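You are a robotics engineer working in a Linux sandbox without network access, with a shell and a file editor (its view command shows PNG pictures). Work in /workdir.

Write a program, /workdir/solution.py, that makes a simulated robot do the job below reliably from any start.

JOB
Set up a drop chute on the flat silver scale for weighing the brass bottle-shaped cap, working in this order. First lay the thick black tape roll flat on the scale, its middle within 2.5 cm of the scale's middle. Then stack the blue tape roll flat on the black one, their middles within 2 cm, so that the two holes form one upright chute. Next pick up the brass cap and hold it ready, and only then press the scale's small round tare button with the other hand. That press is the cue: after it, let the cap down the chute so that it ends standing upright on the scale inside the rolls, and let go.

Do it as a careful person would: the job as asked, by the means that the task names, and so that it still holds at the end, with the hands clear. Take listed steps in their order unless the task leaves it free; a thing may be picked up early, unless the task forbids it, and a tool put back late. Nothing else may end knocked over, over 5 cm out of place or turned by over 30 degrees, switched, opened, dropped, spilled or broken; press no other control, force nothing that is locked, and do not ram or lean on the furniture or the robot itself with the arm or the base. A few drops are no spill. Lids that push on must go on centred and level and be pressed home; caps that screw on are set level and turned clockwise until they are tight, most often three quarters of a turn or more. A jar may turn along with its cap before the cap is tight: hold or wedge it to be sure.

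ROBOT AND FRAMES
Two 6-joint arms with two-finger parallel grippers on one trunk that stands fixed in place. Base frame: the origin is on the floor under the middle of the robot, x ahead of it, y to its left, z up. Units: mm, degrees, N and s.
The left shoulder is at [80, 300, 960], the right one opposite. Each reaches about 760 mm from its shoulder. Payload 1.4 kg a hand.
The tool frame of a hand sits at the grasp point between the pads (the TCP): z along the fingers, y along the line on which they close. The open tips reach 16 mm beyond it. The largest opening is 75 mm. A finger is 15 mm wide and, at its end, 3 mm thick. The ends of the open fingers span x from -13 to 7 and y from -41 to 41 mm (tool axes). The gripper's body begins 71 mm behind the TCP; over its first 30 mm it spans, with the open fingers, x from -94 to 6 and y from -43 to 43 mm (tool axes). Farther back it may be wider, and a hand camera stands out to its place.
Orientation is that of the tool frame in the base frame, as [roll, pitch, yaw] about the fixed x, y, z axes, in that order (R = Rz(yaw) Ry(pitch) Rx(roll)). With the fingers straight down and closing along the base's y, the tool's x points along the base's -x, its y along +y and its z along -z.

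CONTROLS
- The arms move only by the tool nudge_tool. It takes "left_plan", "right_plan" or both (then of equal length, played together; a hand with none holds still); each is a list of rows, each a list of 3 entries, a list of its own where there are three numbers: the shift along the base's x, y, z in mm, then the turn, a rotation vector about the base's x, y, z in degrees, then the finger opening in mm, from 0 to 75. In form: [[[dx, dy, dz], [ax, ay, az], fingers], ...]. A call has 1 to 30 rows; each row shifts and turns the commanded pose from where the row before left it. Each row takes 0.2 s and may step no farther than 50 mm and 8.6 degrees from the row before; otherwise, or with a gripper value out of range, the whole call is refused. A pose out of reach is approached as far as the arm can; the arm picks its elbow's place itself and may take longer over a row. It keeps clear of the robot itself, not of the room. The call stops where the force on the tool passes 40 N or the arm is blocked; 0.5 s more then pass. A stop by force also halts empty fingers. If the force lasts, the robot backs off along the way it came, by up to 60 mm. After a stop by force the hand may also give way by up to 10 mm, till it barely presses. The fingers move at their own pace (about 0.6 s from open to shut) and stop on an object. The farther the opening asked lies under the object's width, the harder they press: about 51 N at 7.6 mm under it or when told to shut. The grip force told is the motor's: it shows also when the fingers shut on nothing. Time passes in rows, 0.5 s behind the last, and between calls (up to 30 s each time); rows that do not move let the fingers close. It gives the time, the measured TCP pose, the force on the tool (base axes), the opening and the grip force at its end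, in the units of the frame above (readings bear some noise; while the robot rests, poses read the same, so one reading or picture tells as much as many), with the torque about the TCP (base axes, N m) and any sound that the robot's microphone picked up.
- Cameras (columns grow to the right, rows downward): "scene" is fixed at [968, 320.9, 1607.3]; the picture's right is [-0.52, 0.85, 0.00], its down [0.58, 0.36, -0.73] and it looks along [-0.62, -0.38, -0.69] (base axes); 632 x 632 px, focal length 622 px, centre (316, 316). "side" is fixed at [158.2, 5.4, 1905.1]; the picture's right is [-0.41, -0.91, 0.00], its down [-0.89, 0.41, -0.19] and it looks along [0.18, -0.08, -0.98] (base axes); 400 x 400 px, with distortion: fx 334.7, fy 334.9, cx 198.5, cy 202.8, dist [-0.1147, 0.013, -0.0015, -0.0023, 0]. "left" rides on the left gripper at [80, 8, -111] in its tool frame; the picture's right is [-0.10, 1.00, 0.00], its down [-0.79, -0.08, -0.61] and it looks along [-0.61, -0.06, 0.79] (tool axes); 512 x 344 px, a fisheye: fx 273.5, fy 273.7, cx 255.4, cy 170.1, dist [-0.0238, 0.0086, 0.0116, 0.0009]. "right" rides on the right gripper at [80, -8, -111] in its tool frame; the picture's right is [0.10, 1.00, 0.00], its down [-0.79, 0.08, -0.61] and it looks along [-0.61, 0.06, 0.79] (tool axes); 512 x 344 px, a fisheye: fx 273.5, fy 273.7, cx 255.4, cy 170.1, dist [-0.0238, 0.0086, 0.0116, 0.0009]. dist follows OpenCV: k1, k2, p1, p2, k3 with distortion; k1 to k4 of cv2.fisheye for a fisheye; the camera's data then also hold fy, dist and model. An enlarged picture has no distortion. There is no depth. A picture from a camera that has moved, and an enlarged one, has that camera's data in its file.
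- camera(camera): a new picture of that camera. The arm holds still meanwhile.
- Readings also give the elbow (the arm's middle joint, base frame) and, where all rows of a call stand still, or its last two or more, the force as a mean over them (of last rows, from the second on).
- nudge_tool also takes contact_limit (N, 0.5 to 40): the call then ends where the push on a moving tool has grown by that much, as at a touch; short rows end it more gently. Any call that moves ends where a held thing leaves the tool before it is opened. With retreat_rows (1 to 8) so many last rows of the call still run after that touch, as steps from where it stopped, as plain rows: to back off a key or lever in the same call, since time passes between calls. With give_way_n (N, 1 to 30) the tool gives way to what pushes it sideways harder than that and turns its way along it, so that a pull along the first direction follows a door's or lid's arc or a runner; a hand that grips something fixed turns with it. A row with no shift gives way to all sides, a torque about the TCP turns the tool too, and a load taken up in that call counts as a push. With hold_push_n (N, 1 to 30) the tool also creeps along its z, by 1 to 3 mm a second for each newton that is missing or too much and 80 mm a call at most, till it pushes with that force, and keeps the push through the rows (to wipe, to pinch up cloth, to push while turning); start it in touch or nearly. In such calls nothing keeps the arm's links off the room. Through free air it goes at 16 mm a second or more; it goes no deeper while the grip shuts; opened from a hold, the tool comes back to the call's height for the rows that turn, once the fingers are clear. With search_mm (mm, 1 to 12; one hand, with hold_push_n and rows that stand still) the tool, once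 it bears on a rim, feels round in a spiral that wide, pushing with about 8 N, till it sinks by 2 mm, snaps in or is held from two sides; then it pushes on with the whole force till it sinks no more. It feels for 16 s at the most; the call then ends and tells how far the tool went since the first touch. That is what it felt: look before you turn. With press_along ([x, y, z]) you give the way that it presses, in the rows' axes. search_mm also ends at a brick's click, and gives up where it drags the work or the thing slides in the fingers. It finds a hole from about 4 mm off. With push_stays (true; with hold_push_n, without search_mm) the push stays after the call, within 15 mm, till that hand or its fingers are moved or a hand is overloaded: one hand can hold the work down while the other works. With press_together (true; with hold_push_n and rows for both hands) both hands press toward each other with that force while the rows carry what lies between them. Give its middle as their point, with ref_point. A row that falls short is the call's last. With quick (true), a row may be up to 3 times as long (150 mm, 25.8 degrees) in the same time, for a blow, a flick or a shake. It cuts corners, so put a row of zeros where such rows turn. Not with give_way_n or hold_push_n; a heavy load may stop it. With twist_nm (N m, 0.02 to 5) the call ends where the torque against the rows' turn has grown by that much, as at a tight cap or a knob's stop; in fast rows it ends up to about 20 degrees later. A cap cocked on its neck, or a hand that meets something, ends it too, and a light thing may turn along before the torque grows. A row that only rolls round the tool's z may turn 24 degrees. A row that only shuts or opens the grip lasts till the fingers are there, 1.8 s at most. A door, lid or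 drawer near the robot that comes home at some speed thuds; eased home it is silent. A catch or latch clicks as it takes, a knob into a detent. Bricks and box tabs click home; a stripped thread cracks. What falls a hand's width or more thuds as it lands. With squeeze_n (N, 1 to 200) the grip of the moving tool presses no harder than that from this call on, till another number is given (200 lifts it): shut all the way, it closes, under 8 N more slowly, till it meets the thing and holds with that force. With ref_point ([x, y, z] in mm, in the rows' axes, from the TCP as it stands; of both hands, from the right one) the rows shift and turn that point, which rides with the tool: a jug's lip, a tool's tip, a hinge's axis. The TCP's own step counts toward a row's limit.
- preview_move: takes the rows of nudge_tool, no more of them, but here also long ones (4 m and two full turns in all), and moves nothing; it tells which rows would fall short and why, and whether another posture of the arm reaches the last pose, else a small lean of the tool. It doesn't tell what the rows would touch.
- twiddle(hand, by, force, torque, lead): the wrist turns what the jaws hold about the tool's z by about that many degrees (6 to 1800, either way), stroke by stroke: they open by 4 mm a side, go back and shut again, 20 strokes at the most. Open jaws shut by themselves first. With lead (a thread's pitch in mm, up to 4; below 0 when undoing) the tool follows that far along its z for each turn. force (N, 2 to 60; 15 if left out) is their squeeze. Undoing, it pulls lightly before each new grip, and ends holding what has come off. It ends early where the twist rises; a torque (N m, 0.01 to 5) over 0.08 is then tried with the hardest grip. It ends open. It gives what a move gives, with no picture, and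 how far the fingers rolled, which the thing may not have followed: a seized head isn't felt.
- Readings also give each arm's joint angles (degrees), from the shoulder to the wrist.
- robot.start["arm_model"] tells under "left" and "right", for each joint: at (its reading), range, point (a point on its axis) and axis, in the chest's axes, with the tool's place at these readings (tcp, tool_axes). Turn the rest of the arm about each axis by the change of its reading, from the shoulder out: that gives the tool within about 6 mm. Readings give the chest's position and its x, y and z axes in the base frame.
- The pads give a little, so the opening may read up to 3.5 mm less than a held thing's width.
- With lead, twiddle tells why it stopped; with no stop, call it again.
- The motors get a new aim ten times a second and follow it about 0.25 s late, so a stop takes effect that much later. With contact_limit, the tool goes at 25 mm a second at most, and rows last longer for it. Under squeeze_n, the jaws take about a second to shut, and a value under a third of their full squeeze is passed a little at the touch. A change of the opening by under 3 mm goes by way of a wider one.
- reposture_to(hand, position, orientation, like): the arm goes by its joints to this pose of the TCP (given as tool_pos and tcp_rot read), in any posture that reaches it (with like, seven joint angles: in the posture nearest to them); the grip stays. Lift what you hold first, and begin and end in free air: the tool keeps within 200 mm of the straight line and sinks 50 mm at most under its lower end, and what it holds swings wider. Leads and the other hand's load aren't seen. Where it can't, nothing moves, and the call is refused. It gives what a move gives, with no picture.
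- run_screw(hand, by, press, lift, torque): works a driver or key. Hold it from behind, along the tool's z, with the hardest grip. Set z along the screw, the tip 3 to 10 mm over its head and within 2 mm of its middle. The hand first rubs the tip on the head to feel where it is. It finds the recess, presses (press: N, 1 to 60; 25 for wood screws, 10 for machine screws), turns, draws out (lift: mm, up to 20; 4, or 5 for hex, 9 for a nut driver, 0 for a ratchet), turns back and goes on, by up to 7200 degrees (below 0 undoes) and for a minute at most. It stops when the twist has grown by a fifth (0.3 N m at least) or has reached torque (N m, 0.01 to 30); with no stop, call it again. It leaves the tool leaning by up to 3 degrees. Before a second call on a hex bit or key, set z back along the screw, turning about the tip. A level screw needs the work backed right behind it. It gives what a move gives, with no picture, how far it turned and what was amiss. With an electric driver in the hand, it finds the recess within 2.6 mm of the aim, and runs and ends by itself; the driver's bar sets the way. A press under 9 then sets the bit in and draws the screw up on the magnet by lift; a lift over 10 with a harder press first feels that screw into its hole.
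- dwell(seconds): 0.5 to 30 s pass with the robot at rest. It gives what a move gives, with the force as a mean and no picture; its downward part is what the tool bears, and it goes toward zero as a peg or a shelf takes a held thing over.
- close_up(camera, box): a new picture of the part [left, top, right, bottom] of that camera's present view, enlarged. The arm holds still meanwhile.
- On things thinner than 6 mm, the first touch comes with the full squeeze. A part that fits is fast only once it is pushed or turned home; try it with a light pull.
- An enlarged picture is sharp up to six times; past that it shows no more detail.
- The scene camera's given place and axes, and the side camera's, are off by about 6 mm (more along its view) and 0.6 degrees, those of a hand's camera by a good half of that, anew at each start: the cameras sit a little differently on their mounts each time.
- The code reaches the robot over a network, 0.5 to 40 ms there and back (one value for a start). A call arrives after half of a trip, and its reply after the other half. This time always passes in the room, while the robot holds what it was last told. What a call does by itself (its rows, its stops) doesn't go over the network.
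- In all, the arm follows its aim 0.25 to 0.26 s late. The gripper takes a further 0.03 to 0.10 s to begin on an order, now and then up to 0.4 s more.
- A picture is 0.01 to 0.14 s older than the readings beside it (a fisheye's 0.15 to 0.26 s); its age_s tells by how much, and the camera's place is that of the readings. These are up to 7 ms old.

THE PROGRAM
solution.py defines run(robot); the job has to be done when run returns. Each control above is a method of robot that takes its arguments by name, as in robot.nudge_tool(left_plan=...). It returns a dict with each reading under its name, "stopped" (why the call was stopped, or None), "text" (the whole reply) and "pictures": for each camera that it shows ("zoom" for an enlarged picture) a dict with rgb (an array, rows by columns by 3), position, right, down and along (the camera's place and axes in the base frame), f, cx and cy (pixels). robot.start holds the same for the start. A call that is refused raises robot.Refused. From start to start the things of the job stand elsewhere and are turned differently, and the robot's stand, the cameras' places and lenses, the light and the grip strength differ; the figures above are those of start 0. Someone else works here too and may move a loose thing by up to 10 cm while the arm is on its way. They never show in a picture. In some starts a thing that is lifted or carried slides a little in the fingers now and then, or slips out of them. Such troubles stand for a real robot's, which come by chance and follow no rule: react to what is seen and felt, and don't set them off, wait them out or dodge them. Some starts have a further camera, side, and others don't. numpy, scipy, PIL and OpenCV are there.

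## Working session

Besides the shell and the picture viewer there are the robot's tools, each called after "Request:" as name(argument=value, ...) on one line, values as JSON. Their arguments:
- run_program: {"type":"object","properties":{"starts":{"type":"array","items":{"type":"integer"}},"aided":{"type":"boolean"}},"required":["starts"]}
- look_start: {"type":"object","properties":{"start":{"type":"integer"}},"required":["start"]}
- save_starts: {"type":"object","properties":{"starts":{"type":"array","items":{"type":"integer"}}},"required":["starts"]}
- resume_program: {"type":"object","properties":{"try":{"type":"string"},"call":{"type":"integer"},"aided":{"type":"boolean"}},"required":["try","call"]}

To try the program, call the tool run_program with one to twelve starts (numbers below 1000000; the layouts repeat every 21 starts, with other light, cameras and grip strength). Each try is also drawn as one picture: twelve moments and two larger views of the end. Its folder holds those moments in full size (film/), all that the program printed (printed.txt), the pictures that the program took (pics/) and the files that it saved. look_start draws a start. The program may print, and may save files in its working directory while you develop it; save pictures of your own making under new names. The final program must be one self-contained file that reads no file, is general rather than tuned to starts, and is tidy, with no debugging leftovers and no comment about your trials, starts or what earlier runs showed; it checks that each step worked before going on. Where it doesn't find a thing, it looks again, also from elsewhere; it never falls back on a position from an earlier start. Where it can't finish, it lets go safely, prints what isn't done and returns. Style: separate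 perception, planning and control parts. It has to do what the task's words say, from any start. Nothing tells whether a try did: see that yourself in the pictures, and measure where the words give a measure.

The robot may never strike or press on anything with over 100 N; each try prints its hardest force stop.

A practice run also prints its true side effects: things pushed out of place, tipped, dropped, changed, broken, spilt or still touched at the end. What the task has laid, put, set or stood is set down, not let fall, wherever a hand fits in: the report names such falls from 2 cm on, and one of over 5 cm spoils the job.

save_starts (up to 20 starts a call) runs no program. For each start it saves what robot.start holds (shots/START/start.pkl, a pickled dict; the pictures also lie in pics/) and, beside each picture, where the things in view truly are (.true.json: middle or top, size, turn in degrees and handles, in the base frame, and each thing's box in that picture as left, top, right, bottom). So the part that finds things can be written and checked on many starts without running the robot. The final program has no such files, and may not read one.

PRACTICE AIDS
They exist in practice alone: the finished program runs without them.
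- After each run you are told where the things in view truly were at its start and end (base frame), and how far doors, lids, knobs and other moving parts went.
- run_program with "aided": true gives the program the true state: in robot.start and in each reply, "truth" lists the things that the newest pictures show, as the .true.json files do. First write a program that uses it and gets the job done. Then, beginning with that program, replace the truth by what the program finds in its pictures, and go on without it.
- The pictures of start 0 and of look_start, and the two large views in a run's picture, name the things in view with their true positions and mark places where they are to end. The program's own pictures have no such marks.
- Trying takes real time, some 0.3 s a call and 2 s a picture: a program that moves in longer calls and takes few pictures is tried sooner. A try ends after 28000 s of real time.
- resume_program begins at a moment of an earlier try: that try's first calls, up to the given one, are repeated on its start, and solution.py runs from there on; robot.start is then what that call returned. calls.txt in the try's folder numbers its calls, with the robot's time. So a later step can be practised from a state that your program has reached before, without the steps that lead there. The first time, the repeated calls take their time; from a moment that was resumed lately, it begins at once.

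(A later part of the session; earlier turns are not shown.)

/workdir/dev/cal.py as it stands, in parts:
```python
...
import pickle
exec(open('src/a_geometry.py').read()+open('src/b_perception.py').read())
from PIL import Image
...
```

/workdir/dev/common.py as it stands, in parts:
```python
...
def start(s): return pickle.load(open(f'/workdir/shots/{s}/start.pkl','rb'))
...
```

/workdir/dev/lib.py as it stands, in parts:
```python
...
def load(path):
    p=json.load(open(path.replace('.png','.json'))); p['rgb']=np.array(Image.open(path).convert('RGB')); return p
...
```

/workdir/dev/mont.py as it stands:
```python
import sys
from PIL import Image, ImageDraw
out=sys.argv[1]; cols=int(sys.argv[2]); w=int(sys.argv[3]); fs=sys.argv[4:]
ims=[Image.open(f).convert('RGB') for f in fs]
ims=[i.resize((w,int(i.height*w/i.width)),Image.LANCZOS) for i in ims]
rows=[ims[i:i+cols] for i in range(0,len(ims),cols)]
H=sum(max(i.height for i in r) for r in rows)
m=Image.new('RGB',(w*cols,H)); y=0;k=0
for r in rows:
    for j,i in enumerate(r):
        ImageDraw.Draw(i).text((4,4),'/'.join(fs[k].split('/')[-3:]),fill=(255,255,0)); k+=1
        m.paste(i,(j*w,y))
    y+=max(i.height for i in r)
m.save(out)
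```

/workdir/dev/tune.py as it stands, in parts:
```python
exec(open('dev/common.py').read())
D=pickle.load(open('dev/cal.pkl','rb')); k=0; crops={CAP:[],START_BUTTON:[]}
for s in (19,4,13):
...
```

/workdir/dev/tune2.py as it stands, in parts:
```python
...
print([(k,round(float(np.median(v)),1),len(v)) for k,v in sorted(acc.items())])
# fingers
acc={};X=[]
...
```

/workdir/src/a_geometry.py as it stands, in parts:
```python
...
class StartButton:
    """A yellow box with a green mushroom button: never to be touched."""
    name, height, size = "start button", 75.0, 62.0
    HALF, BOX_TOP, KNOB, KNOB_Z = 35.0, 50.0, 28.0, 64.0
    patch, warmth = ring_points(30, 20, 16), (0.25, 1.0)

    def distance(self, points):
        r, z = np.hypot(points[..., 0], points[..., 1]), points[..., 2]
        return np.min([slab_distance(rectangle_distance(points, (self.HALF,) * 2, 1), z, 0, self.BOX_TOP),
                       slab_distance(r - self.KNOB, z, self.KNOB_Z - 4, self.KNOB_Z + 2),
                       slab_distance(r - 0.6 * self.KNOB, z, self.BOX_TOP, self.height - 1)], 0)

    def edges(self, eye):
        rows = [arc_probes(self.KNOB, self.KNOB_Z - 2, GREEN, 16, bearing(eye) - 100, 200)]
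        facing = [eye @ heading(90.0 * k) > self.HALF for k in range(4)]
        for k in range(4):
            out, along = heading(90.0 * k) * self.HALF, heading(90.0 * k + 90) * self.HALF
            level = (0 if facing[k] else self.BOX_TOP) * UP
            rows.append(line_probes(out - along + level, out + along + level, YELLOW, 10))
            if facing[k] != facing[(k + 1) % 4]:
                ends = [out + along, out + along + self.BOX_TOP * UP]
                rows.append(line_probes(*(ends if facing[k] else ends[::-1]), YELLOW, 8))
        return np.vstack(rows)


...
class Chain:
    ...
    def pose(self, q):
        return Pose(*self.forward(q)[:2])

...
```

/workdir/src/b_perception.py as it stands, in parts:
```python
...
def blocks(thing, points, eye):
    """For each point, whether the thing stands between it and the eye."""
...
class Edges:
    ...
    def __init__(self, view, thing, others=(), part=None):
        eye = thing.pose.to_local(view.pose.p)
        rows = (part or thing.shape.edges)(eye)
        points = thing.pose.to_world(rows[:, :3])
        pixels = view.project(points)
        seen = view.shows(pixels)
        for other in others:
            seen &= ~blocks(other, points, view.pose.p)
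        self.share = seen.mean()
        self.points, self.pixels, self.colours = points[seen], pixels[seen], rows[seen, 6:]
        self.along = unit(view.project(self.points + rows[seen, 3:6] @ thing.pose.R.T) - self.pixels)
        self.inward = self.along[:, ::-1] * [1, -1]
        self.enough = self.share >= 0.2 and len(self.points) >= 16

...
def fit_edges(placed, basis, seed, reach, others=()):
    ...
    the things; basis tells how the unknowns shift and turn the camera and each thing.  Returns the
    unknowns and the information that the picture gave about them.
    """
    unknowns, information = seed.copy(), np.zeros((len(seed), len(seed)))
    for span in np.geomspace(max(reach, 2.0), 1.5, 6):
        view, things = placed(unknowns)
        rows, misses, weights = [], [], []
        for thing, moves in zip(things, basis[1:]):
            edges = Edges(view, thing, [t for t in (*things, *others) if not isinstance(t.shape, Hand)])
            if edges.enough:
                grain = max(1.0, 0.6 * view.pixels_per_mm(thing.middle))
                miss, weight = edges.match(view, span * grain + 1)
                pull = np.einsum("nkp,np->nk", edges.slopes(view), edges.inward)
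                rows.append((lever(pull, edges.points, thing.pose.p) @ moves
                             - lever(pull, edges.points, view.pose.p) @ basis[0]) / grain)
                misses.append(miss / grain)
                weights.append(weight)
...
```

View /workdir/start0/pics/000_scene.png

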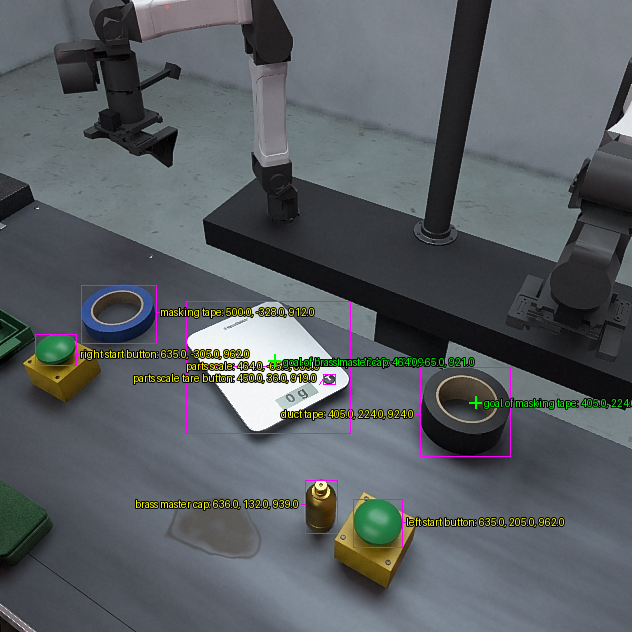

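```bash
cd /workdir; ls runs/006_start19/pics | head -50 | tr '\n' ' '; python dev/mont.py dev/v.png 3 512 $(ls runs/006_start19/pics/*left.png | head -7 | tail -6); python - <<'E'
import pickle,numpy as np
T,m,L=pickle.load(open('runs/006_start19/log.pkl','rb'))
print(m['left']); print(L[0][2]); print({k:v for k,v in L[0][3].items() if k!='rgb'})
d=pickle.load(open('shots/3/start.pkl','rb'))
print({k:v for k,v in d.items() if k not in('pictures','arm_model','text')})
import json,glob
for f in glob.glob('shots/9/pics/*.true.json'):
    print(f); 
    for t in json.load(open(f))['things']: print('  ',t)
E
```

```text
000_left.json 000_left.png 000_right.json 000_right.png 000_scene.json 000_scene.png 000_side.json 000_side.png 007_left.json 007_left.png 011_left.json 011_left.png 015_left.json 015_left.png 018_left.json 018_left.png 022_left.json 022_left.png 025_left.json 025_left.png 029_left.json 029_left.png 032_left.json 032_left.png 036_left.json 036_left.png 039_left.json 039_left.png 043_left.json 043_left.png 046_left.json 046_left.png 050_left.json 050_left.png 053_left.json 053_left.png 058_right.json 058_right.png 062_right.json 062_right.png 065_right.json 065_right.png 069_right.json 069_right.png 072_right.json 072_right.png 076_right.json 076_right.png 079_right.json 079_right.png {'at': [-36.19, 1.32, 0.0, 90.76, 86.87, 89.9, -36.04], 'range': [[-148.0, 173.0], [-88.0, 118.0], [0.0, 0.0], [2.0, 175.0], [-88.0, 88.0], [2.0, 178.0], [-118.0, 118.0]], 'point': [[60.0, 300.0, -40.9], [76.2, 311.8, 0.0], [76.2, 311.8, 0.0], [81.1, 315.4, 263.9], [280.4, 461.3, 315.0], [313.4, 485.4, 241.7], [282.1, 462.4, 205.7]], 'axis': [[0.0, 0.0, -1.0], [-0.5905, 0.807, 0.0], [0.0, 0.0, 0.0], [-0.5905, 0.807, 0.0], [-0.5905, 0.807, 0.0], [0.8069, 0.5904, 0.0183], [-0.0158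, -0.0093, 0.9998]], 'slides': [False, False, False, False, False, False, False], 'tcp': [240.1, 463.5, 74.0], 'tool_axes': [[-0.9999, -0.0026, -0.0159], [-0.0027, 1.0, 0.0093], [0.0158, 0.0093, -0.9998]]}
{'stopped': None, 't': 7.5, 'left_tool_pos': [414.4, 207.6, 1016.1], 'left_tcp_rot': [-179.9, 27.7, 150.4], 'left_wrist_force': [-3.5, 1.3, -2.2], 'left_mean force': [-3.67, 1.23, -2.46], 'left_ft_torque': [0.02, 0.05, 0.08], 'left_width': 0.0, 'left_gripper_force': 41.0, 'left_joint angles': [12.8, 5.6, 0.0, 92.0, 55.8, 82.2, -14.9], 'left_elbow': [103.9, 289.9, 1222.8], 'right_tool_pos': [330.7, -330.4, 1098.9], 'right_tcp_rot': [-179.7, 34.7, -179.7], 'right_wrist_force': [-0.3, -0.6, 0.7], 'right_mean force': [0.8, -1.13, 0.98], 'right_ft_torque': [-0.05, 0.08, 0.05], 'right_width': 75.0, 'right_gripper_force': 0.0, 'right_joint angles': [-8.0, -16.6, 0.0, 94.8, 67.3, 85.6, -6.8], 'right_elbow': [4.9, -292.1, 1213.0], "left joints allow a turn about the tool's z of": [100.0, -140.0], 'chest position': [-0.0, -0.0, 959.9], 'chest axes': [[1.0, 0.0, 0.0], [0.0, 1.0, 0.0], [0.0, 0.0, 1.0]], 'truth': [{'name': 'duct tape', 'centre': [404.0, 456.0, 924.0], 'size': [115.0, 115.0, 48.0], 'yaw': 15.0, 'tilt': 0, 'foot_top_z': [900.0, 948.0]}, {'name': 'parts scale', 'centre': [485.0, 163.0, 909.0], 'size': [170.0, 220.0, 18.0], 'yaw': -89.0, 'tilt': 0, 'foot_top_z': [900.0, 918.0]}, {'name': 'masking tape', 'centre': [422.0, -55.0, 912.0], 'size': [112.0, 112.0, 25.0], 'yaw': -109.0, 'tilt': 0, 'foot_top_z': [900.0, 925.0]}, {'name': 'brass master cap', 'centre': [583.0, 364.0, 939.0], 'size': [37.0, 36.0, 78.0], 'yaw': -90.0, 'tilt': 0, 'foot_top_z': [900.0, 978.0]}, {'name': 'parts scale tare button', 'centre': [399.0, 107.0, 919.0], 'handles': [[399.0, 107.0, 921.0]], 'moves':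 'slides', 'axis': [0.0, 0.0, -1.0], 'now': -0.0, 'shut_open': [0.0, 2.0]}, {'name': 'left start button', 'centre': [635.0, 255.0, 962.0], 'handles': [[635.0, 255.0, 975.0]], 'moves': 'slides', 'axis': [0.0, 0.0, -1.0], 'now': -0.0, 'shut_open': [0.0, 4.0]}, {'name': 'right start button', 'centre': [635.0, -255.0, 962.0], 'handles': [[635.0, -255.0, 975.0]], 'moves': 'slides', 'axis': [0.0, 0.0, -1.0], 'now': -0.0, 'shut_open': [0.0, 4.0]}, {'name': 'gauge plunger', 'centre': [395.0, -740.0, 1152.0], 'handles': [[395.0, -740.0, 1202.0]], 'moves': 'slides', 'axis': [0.0, 0.0, -1.0], 'now': -0.0, 'shut_open': [0.0, 32.0]}, {'name': 'pocket tray', 'centre': [668.0, -460.0, 915.0], 'size': [232.0, 136.0, 30.0], 'yaw': -93.0, 'tilt': 0, 'foot_top_z': [900.0, 930.0]}]}
{'position': array([ 309.8,  277.1, 1074.4]), 'right': array([0.5668, 0.8227, 0.0439]), 'down': array([ 0.3208, -0.2696,  0.908 ]), 'along': array([ 0.7588, -0.5005, -0.4167]), 'f': 273.5, 'cx': 255.4, 'cy': 170.1, 'fy': 273.7, 'dist': array([-0.0238,  0.0086,  0.0116,  0.0009]), 'model': 'fisheye', 'age_s': 0.23}
{'stopped': None, 't': 0.0, 'left_tool_pos': [181.9, 533.5, 885.6], 'left_tcp_rot': [179.3, -0.2, -179.8], 'left_wrist_force': [0.5, 0.3, 0.4], 'left_ft_torque': [-0.02, 0.01, 0.0], 'left_width': 74.9, 'left_gripper_force': 0.1, 'left_joint angles': [-54.2, 6.9, 0.0, 119.4, 53.3, 90.6, -54.0], 'left_elbow': [89.9, 341.9, 1222.1], 'right_tool_pos': [306.0, -298.6, 884.4], 'right_tcp_rot': [179.3, 0.1, -179.9], 'right_wrist_force': [-0.3, -0.2, 0.7], 'right_ft_torque': [0.0, -0.02, 0.0], 'right_width': 74.9, 'right_gripper_force': 0.1, 'right_joint angles': [-0.1, 7.9, 0.0, 118.3, 53.6, 89.3, -0.2], 'right_elbow': [116.9, -300.0, 1220.9], 'chest position': [0.1, -0.0, 960.1], 'chest axes': [[1.0, 0.0, 0.0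], [0.0, 1.0, 0.0], [0.0, 0.0, 1.0]]}
shots/9/pics/000_side.true.json
   {'name': 'duct tape', 'centre': [514.0, 382.0, 924.0], 'size': [115.0, 115.0, 48.0], 'yaw': 104.0, 'tilt': 0, 'foot_top_z': [900.0, 948.0], 'box': [74, 194, 118, 238]}
   {'name': 'parts scale', 'centre': [542.0, 138.0, 909.0], 'size': [170.0, 220.0, 18.0], 'yaw': -158.0, 'tilt': 0, 'foot_top_z': [900.0, 918.0], 'box': [136, 156, 225, 236]}
   {'name': 'masking tape', 'centre': [567.0, -90.0, 912.0], 'size': [112.0, 112.0, 25.0], 'yaw': -52.0, 'tilt': 0, 'foot_top_z': [900.0, 925.0], 'box': [236, 157, 275, 195]}
   {'name': 'brass master cap', 'centre': [661.0, 371.0, 939.0], 'size': [37.0, 36.0, 78.0], 'yaw': -27.0, 'tilt': 0, 'foot_top_z': [900.0, 978.0], 'box': [88, 159, 105, 177]}
   {'name': 'parts scale tare button', 'centre': [459.0, 197.0, 919.0], 'handles': [[459.0, 197.0, 921.0]], 'moves': 'slides', 'axis': [0.0, 0.0, -1.0], 'now': -0.0, 'shut_open': [0.0, 2.0], 'box': [161, 222, 167, 228]}
   {'name': 'count button', 'centre': [290.0, 690.0, 984.0], 'handles': [[290.0, 690.0, 990.0]], 'moves': 'slides', 'axis': [0.0, 0.0, -1.0], 'now': -0.0, 'shut_open': [0.0, 4.0]}
   {'name': 'park button', 'centre': [290.0, 760.0, 984.0], 'handles': [[290.0, 760.0, 990.0]], 'moves': 'slides', 'axis': [0.0, 0.0, -1.0], 'now': -0.0, 'shut_open': [0.0, 4.0]}
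   {'name': 'ring lift switch', 'centre': [410.0, 690.0, 987.0], 'handles': [[410.0, 690.0, 994.0]], 'moves': 'turns', 'axis': [0.0, 0.0, -1.0], 'pivot': [410.0, 690.0, 975.0], 'now': 0.0, 'shut_open': [0.0, 60.0]}
   {'name': 'load button', 'centre': [290.0, 830.0, 984.0], 'handles': [[290.0, 830.0, 990.0]], 'moves': 'slides', 'axis': [0.0, 0.0, -1.0], 'now': -0.0, 'shut_open': [0.0, 4.0]}
   {'name': 'red light switch', 'centre': [410.0, 790.0, 987.0], 'handles': [[410.0, 790.0, 994.0]], 'moves': 'turns', 'axis': [0.0, 0.0, -1.0], 'pivot': [410.0, 790.0, 975.0], 'now': 60.0, 'shut_open': [0.0, 60.0]}
   {'name': 'right start button', 'centre': [685.0, -255.0, 962.0], 'handles': [[685.0, -255.0, 975.0]], 'moves': 'slides', 'axis': [0.0, 0.0, -1.0], 'now': -0.0, 'shut_open': [0.0, 4.0], 'box': [294, 117, 312, 134]}
   {'name': 'lane dial', 'centre': [290.0, 926.0, 986.0], 'handles': [[290.0, 925.0, 994.0]], 'moves': 'turns', 'axis': [0.0, 0.0, -1.0], 'pivot': [290.0, 925.0, 975.0], 'now': 0.0, 'shut_open': [0.0, 150.0]}
   {'name': 'pocket tray', 'centre': [718.0, -460.0, 915.0], 'size': [232.0, 136.0, 30.0], 'yaw': -93.0, 'tilt': 0, 'foot_top_z': [900.0, 930.0], 'box': [322, 91, 397, 140]}
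   {'name': 'air pressure knob', 'centre': [410.0, 900.0, 986.0], 'handles': [[410.0, 900.0, 994.0]], 'moves': 'turns', 'axis': [0.0, 0.0, -1.0], 'pivot': [410.0, 900.0, 975.0], 'now': 180.0, 'shut_open': [0.0, 270.0]}
shots/9/pics/000_scene.true.json
   {'name': 'duct tape', 'centre': [514.0, 382.0, 924.0], 'size': [115.0, 115.0, 48.0], 'yaw': 104.0, 'tilt': 0, 'foot_top_z': [900.0, 948.0], 'box': [248, 244, 327, 316]}
   {'name': 'parts scale', 'centre': [542.0, 138.0, 909.0], 'size': [170.0, 220.0, 18.0], 'yaw': -158.0, 'tilt': 0, 'foot_top_z': [900.0, 918.0], 'box': [256, 324, 456, 469]}
   {'name': 'masking tape', 'centre': [567.0, -90.0, 912.0], 'size': [112.0, 112.0, 25.0], 'yaw': -52.0, 'tilt': 0, 'foot_top_z': [900.0, 925.0], 'box': [383, 481, 490, 580]}
   {'name': 'brass master cap', 'centre': [661.0, 371.0, 939.0], 'size': [37.0, 36.0, 78.0], 'yaw': -27.0, 'tilt': 0, 'foot_top_z': [900.0, 978.0], 'box': [373, 236, 399, 289]}
   {'name': 'parts scale tare button', 'centre': [459.0, 197.0, 919.0], 'handles': [[459.0, 197.0, 921.0]], 'moves': 'slides', 'axis': [0.0, 0.0, -1.0], 'now': -0.0, 'shut_open': [0.0, 2.0], 'box': [272, 364, 286, 374]}
   {'name': 'count button', 'centre': [290.0, 690.0, 984.0], 'handles': [[290.0, 690.0, 990.0]], 'moves': 'slides', 'axis': [0.0, 0.0, -1.0], 'now': -0.0, 'shut_open': [0.0, 4.0]}
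   {'name': 'park button', 'centre': [290.0, 760.0, 984.0], 'handles': [[290.0, 760.0, 990.0]], 'moves': 'slides', 'axis': [0.0, 0.0, -1.0], 'now': -0.0, 'shut_open': [0.0, 4.0]}
   {'name': 'ring lift switch', 'centre': [410.0, 690.0, 987.0], 'handles': [[410.0, 690.0, 994.0]], 'moves': 'turns', 'axis': [0.0, 0.0, -1.0], 'pivot': [410.0, 690.0, 975.0], 'now': 0.0, 'shut_open': [0.0, 60.0], 'box': [176, 142, 195, 164]}
   {'name': 'load button', 'centre': [290.0, 830.0, 984.0], 'handles': [[290.0, 830.0, 990.0]], 'moves': 'slides', 'axis': [0.0, 0.0, -1.0], 'now': -0.0, 'shut_open': [0.0, 4.0], 'box': [100, 123, 114, 130]}
   {'name': 'red light switch', 'centre': [410.0, 790.0, 987.0], 'handles': [[410.0, 790.0, 994.0]], 'moves': 'turns', 'axis': [0.0, 0.0, -1.0], 'pivot': [410.0, 790.0, 975.0], 'now': 60.0, 'shut_open': [0.0, 60.0], 'box': [168, 119, 188, 137]}
   {'name': 'right start button', 'centre': [685.0, -255.0, 962.0], 'handles': [[685.0, -255.0, 975.0]], 'moves': 'slides', 'axis': [0.0, 0.0, -1.0], 'now': -0.0, 'shut_open': [0.0, 4.0], 'box': [594, 582, 632, 632]}
   {'name': 'lane dial', 'centre': [290.0, 926.0, 986.0], 'handles': [[290.0, 925.0, 994.0]], 'moves': 'turns', 'axis': [0.0, 0.0, -1.0], 'pivot': [290.0, 925.0, 975.0], 'now': 0.0, 'shut_open': [0.0, 150.0], 'box': [94, 93, 114, 113]}
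   {'name': 'pocket tray', 'centre': [718.0, -460.0, 915.0], 'size': [232.0, 136.0, 30.0], 'yaw': -93.0, 'tilt': 0, 'foot_top_z': [900.0, 930.0]}
   {'name': 'air pressure knob', 'centre': [410.0, 900.0, 986.0], 'handles': [[410.0, 900.0, 994.0]], 'moves': 'turns', 'axis': [0.0, 0.0, -1.0], 'pivot': [410.0, 900.0, 975.0], 'now': 180.0, 'shut_open': [0.0, 270.0], 'box': [160, 93, 180, 112]}
shots/9/pics/000_right.true.json
   {'name': 'duct tape', 'centre': [514.0, 382.0, 924.0], 'size': [115.0, 115.0, 48.0], 'yaw': 104.0, 'tilt': 0, 'foot_top_z': [900.0, 948.0], 'box': [545, 283, 557, 303]}
   {'name': 'parts scale', 'centre': [542.0, 138.0, 909.0], 'size': [170.0, 220.0, 18.0], 'yaw': -158.0, 'tilt': 0, 'foot_top_z': [900.0, 918.0], 'box': [439, 265, 560, 344]}
   {'name': 'masking tape', 'centre': [567.0, -90.0, 912.0], 'size': [112.0, 112.0, 25.0], 'yaw': -52.0, 'tilt': 0, 'foot_top_z': [900.0, 925.0], 'box': [348, 310, 439, 363]}
   {'name': 'brass master cap', 'centre': [661.0, 371.0, 939.0], 'size': [37.0, 36.0, 78.0], 'yaw': -27.0, 'tilt': 0, 'foot_top_z': [900.0, 978.0], 'box': [502, 297, 549, 354]}
   {'name': 'parts scale tare button', 'centre': [459.0, 197.0, 919.0], 'handles': [[459.0, 197.0, 921.0]], 'moves': 'slides', 'axis': [0.0, 0.0, -1.0], 'now': -0.0, 'shut_open': [0.0, 2.0], 'box': [552, 278, 558, 284]}
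   {'name': 'count button', 'centre': [290.0, 690.0, 984.0], 'handles': [[290.0, 690.0, 990.0]], 'moves': 'slides', 'axis': [0.0, 0.0, -1.0], 'now': -0.0, 'shut_open': [0.0, 4.0]}
   {'name': 'park button', 'centre': [290.0, 760.0, 984.0], 'handles': [[290.0, 760.0, 990.0]], 'moves': 'slides', 'axis': [0.0, 0.0, -1.0], 'now': -0.0, 'shut_open': [0.0, 4.0]}
   {'name': 'ring lift switch', 'centre': [410.0, 690.0, 987.0], 'handles': [[410.0, 690.0, 994.0]], 'moves': 'turns', 'axis': [0.0, 0.0, -1.0], 'pivot': [410.0, 690.0, 975.0], 'now': 0.0, 'shut_open': [0.0, 60.0]}
   {'name': 'load button', 'centre': [290.0, 830.0, 984.0], 'handles': [[290.0, 830.0, 990.0]], 'moves': 'slides', 'axis': [0.0, 0.0, -1.0], 'now': -0.0, 'shut_open': [0.0, 4.0]}
   {'name': 'red light switch', 'centre': [410.0, 790.0, 987.0], 'handles': [[410.0, 790.0, 994.0]], 'moves': 'turns', 'axis': [0.0, 0.0, -1.0], 'pivot': [410.0, 790.0, 975.0], 'now': 60.0, 'shut_open': [0.0, 60.0]}
   {'name': 'right start button', 'centre': [685.0, -255.0, 962.0], 'handles': [[685.0, -255.0, 975.0]], 'moves': 'slides', 'axis': [0.0, 0.0, -1.0], 'now': -0.0, 'shut_open': [0.0, 4.0]}
   {'name': 'lane dial', 'centre': [290.0, 926.0, 986.0], 'handles': [[290.0, 925.0, 994.0]], 'moves': 'turns', 'axis': [0.0, 0.0, -1.0], 'pivot': [290.0, 925.0, 975.0], 'now': 0.0, 'shut_open': [0.0, 150.0]}
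   {'name': 'pocket tray', 'centre': [718.0, -460.0, 915.0], 'size': [232.0, 136.0, 30.0], 'yaw': -93.0, 'tilt': 0, 'foot_top_z': [900.0, 930.0], 'box': [68, 319, 176, 374]}
   {'name': 'air pressure knob', 'centre': [410.0, 900.0, 986.0], 'handles': [[410.0, 900.0, 994.0]], 'moves': 'turns', 'axis': [0.0, 0.0, -1.0], 'pivot': [410.0, 900.0, 975.0], 'now': 180.0, 'shut_open': [0.0, 270.0]}
shots/9/pics/000_left.true.json
   {'name': 'duct tape', 'centre': [514.0, 382.0, 924.0], 'size': [115.0, 115.0, 48.0], 'yaw': 104.0, 'tilt': 0, 'foot_top_z': [900.0, 948.0], 'box': [112, 331, 198, 388]}
   {'name': 'parts scale', 'centre': [542.0, 138.0, 909.0], 'size': [170.0, 220.0, 18.0], 'yaw': -158.0, 'tilt': 0, 'foot_top_z': [900.0, 918.0], 'box': [-5, 297, 118, 367]}
   {'name': 'masking tape', 'centre': [567.0, -90.0, 912.0], 'size': [112.0, 112.0, 25.0], 'yaw': -52.0, 'tilt': 0, 'foot_top_z': [900.0, 925.0], 'box': [-33, 295, 18, 337]}
   {'name': 'brass master cap', 'centre': [661.0, 371.0, 939.0], 'size': [37.0, 36.0, 78.0], 'yaw': -27.0, 'tilt': 0, 'foot_top_z': [900.0, 978.0], 'box': [170, 383, 195, 407]}
   {'name': 'parts scale tare button', 'centre': [459.0, 197.0, 919.0], 'handles': [[459.0, 197.0, 921.0]], 'moves': 'slides', 'axis': [0.0, 0.0, -1.0], 'now': -0.0, 'shut_open': [0.0, 2.0], 'box': [42, 324, 54, 332]}
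   {'name': 'count button', 'centre': [290.0, 690.0, 984.0], 'handles': [[290.0, 690.0, 990.0]], 'moves': 'slides', 'axis': [0.0, 0.0, -1.0], 'now': -0.0, 'shut_open': [0.0, 4.0], 'box': [457, 337, 493, 362]}
   {'name': 'park button', 'centre': [290.0, 760.0, 984.0], 'handles': [[290.0, 760.0, 990.0]], 'moves': 'slides', 'axis': [0.0, 0.0, -1.0], 'now': -0.0, 'shut_open': [0.0, 4.0], 'box': [515, 311, 546, 337]}
   {'name': 'ring lift switch', 'centre': [410.0, 690.0, 987.0], 'handles': [[410.0, 690.0, 994.0]], 'moves': 'turns', 'axis': [0.0, 0.0, -1.0], 'pivot': [410.0, 690.0, 975.0], 'now': 0.0, 'shut_open': [0.0, 60.0], 'box': [389, 368, 427, 403]}
   {'name': 'load button', 'centre': [290.0, 830.0, 984.0], 'handles': [[290.0, 830.0, 990.0]], 'moves': 'slides', 'axis': [0.0, 0.0, -1.0], 'now': -0.0, 'shut_open': [0.0, 4.0]}
   {'name': 'red light switch', 'centre': [410.0, 790.0, 987.0], 'handles': [[410.0, 790.0, 994.0]], 'moves': 'turns', 'axis': [0.0, 0.0, -1.0], 'pivot': [410.0, 790.0, 975.0], 'now': 60.0, 'shut_open': [0.0, 60.0], 'box': [459, 343, 502, 380]}
   {'name': 'right start button', 'centre': [685.0, -255.0, 962.0], 'handles': [[685.0, -255.0, 975.0]], 'moves': 'slides', 'axis': [0.0, 0.0, -1.0], 'now': -0.0, 'shut_open': [0.0, 4.0], 'box': [-29, 328, -7, 349]}
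   {'name': 'lane dial', 'centre': [290.0, 926.0, 986.0], 'handles': [[290.0, 925.0, 994.0]], 'moves': 'turns', 'axis': [0.0, 0.0, -1.0], 'pivot': [290.0, 925.0, 975.0], 'now': 0.0, 'shut_open': [0.0, 150.0]}
   {'name': 'pocket tray', 'centre': [718.0, -460.0, 915.0], 'size': [232.0, 136.0, 30.0], 'yaw': -93.0, 'tilt': 0, 'foot_top_z': [900.0, 930.0], 'box': [-41, 304, -19, 330]}
   {'name': 'air pressure knob', 'centre': [410.0, 900.0, 986.0], 'handles': [[410.0, 900.0, 994.0]], 'moves': 'turns', 'axis': [0.0, 0.0, -1.0], 'pivot': [410.0, 900.0, 975.0], 'now': 180.0, 'shut_open': [0.0, 270.0], 'box': [511, 318, 548, 356]}
```

View /workdir/dev/v.png

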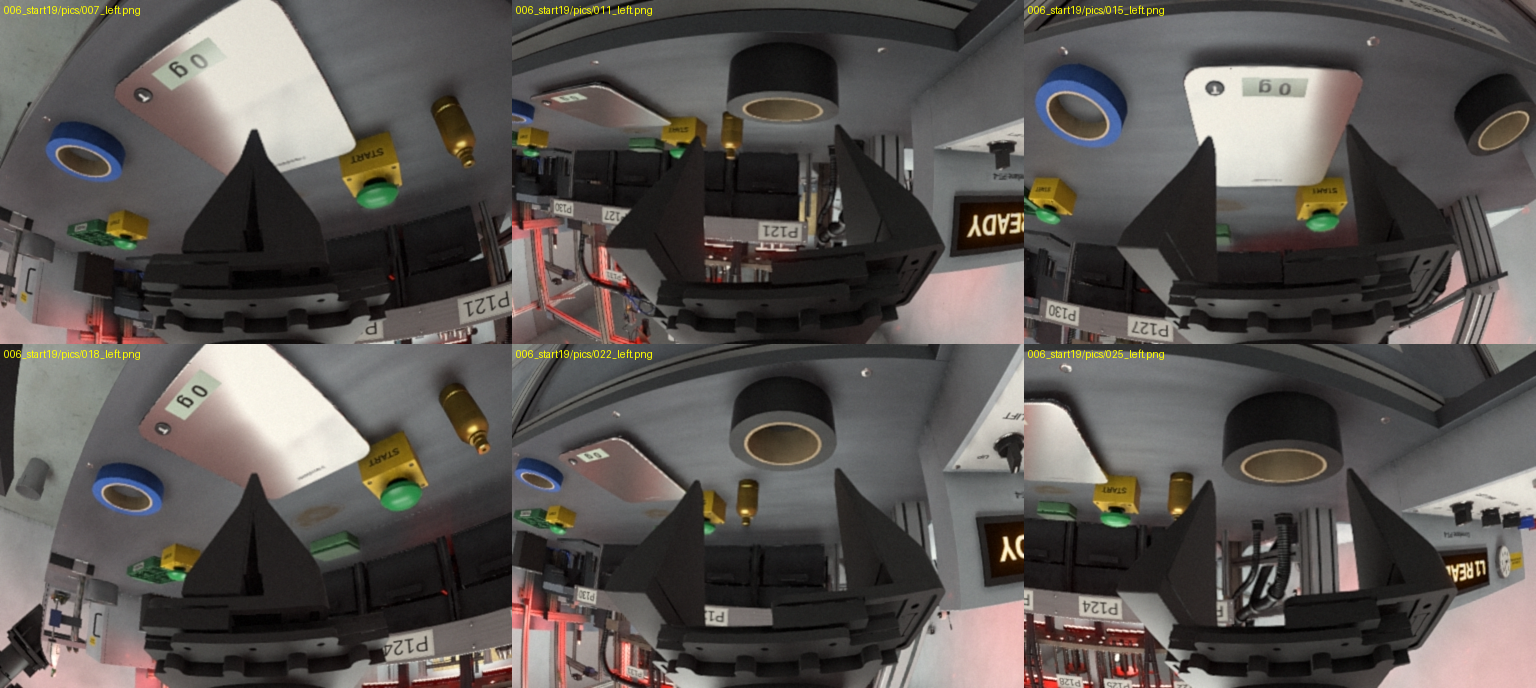

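```bash
cd /workdir; python - <<'E'
import re
p='src/a_geometry.py'; s=open(p).read()
s=s.replace("HALF, BOX_TOP, KNOB, KNOB_Z = 35.0, 50.0, 28.0, 64.0","HALF, BOX_TOP, KNOB, KNOB_Z = 34.7, 44.0, 27.0, 60.5")
open(p,'w').write(s)
p='src/b_perception.py'; s=open(p).read()
s=s.replace("""        for other in others:
            seen &= ~blocks(other, points, view.pose.p)""","""        for other in others:
            if not isinstance(other.shape, Hand):
                seen &= ~blocks(other, points, view.pose.p)""")
s=s.replace("[t for t in (*things, *others) if not isinstance(t.shape, Hand)]","[*things, *others]")
open(p,'w').write(s)
t=open('dev/tune2.py').read()
open('dev/tune3.py','w').write("exec(open('dev/common.py').read())\n"+t[t.index('# fingers'):])
E
python dev/tune3.py
```

```text
[ 0.8  0.1 -1.5  0.   0.  -0.   7.6] [ 0.6  0.  -1.4  0.   0.   0.   7.5] [2.8 1.8 2.8 0.  0.  0.  0.5] 6.2494548776149745
[(np.float64(-34.9), 0.5), (np.float64(-32.6), 0.4), (np.float64(-30.3), 0.4), (np.float64(-28.0), 0.3), (np.float64(-25.7), 0.1), (np.float64(-23.4), 0.0), (np.float64(-21.1), -0.1), (np.float64(-18.5), -0.2), (np.float64(-15.5), -0.3), (np.float64(-12.5), -0.4), (np.float64(-9.8), -0.5), (np.float64(-9.7), -0.5), (np.float64(-7.3), -0.6), (np.float64(-7.2), -0.6), (np.float64(-4.8), -0.8), (np.float64(-4.7), -0.7), (np.float64(-2.3), -0.9), (np.float64(-2.2), -0.8), (np.float64(0.2), -0.9), (np.float64(0.3), -0.9), (np.float64(2.7), -0.8), (np.float64(2.8), -0.9), (np.float64(-45.0), 0.9), (np.float64(-43.0), 0.8), (np.float64(-41.0), 0.7), (np.float64(-39.0), 0.6), (np.float64(-37.0), 0.5), (np.float64(-35.0), 0.5), (np.float64(-33.0), 0.3), (np.float64(-31.0), 0.3), (np.float64(-29.0), 0.2), (np.float64(-27.0), 0.1), (np.float64(-25.0), -0.0), (np.float64(-23.0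), -0.1), (np.float64(-21.0), -0.2), (np.float64(-18.9), -0.3), (np.float64(-16.6), -0.3), (np.float64(-14.4), -0.3), (np.float64(-12.1), -0.4), (np.float64(-9.9), -0.5), (np.float64(-7.8), -0.4), (np.float64(-5.6), -0.4), (np.float64(-3.5), -0.3), (np.float64(-1.4), -0.3), (np.float64(0.8), -0.3), (np.float64(2.9), -0.3), (np.float64(5.0), -0.2), (np.float64(5.1), -0.2), (np.float64(7.1), -0.2), (np.float64(7.2), -0.2), (np.float64(9.2), -0.1), (np.float64(9.3), -0.1), (np.float64(11.3), -0.1), (np.float64(11.4), -0.0), (np.float64(13.4), 0.0), (np.float64(13.5), 0.0), (np.float64(15.5), 0.3)]
```

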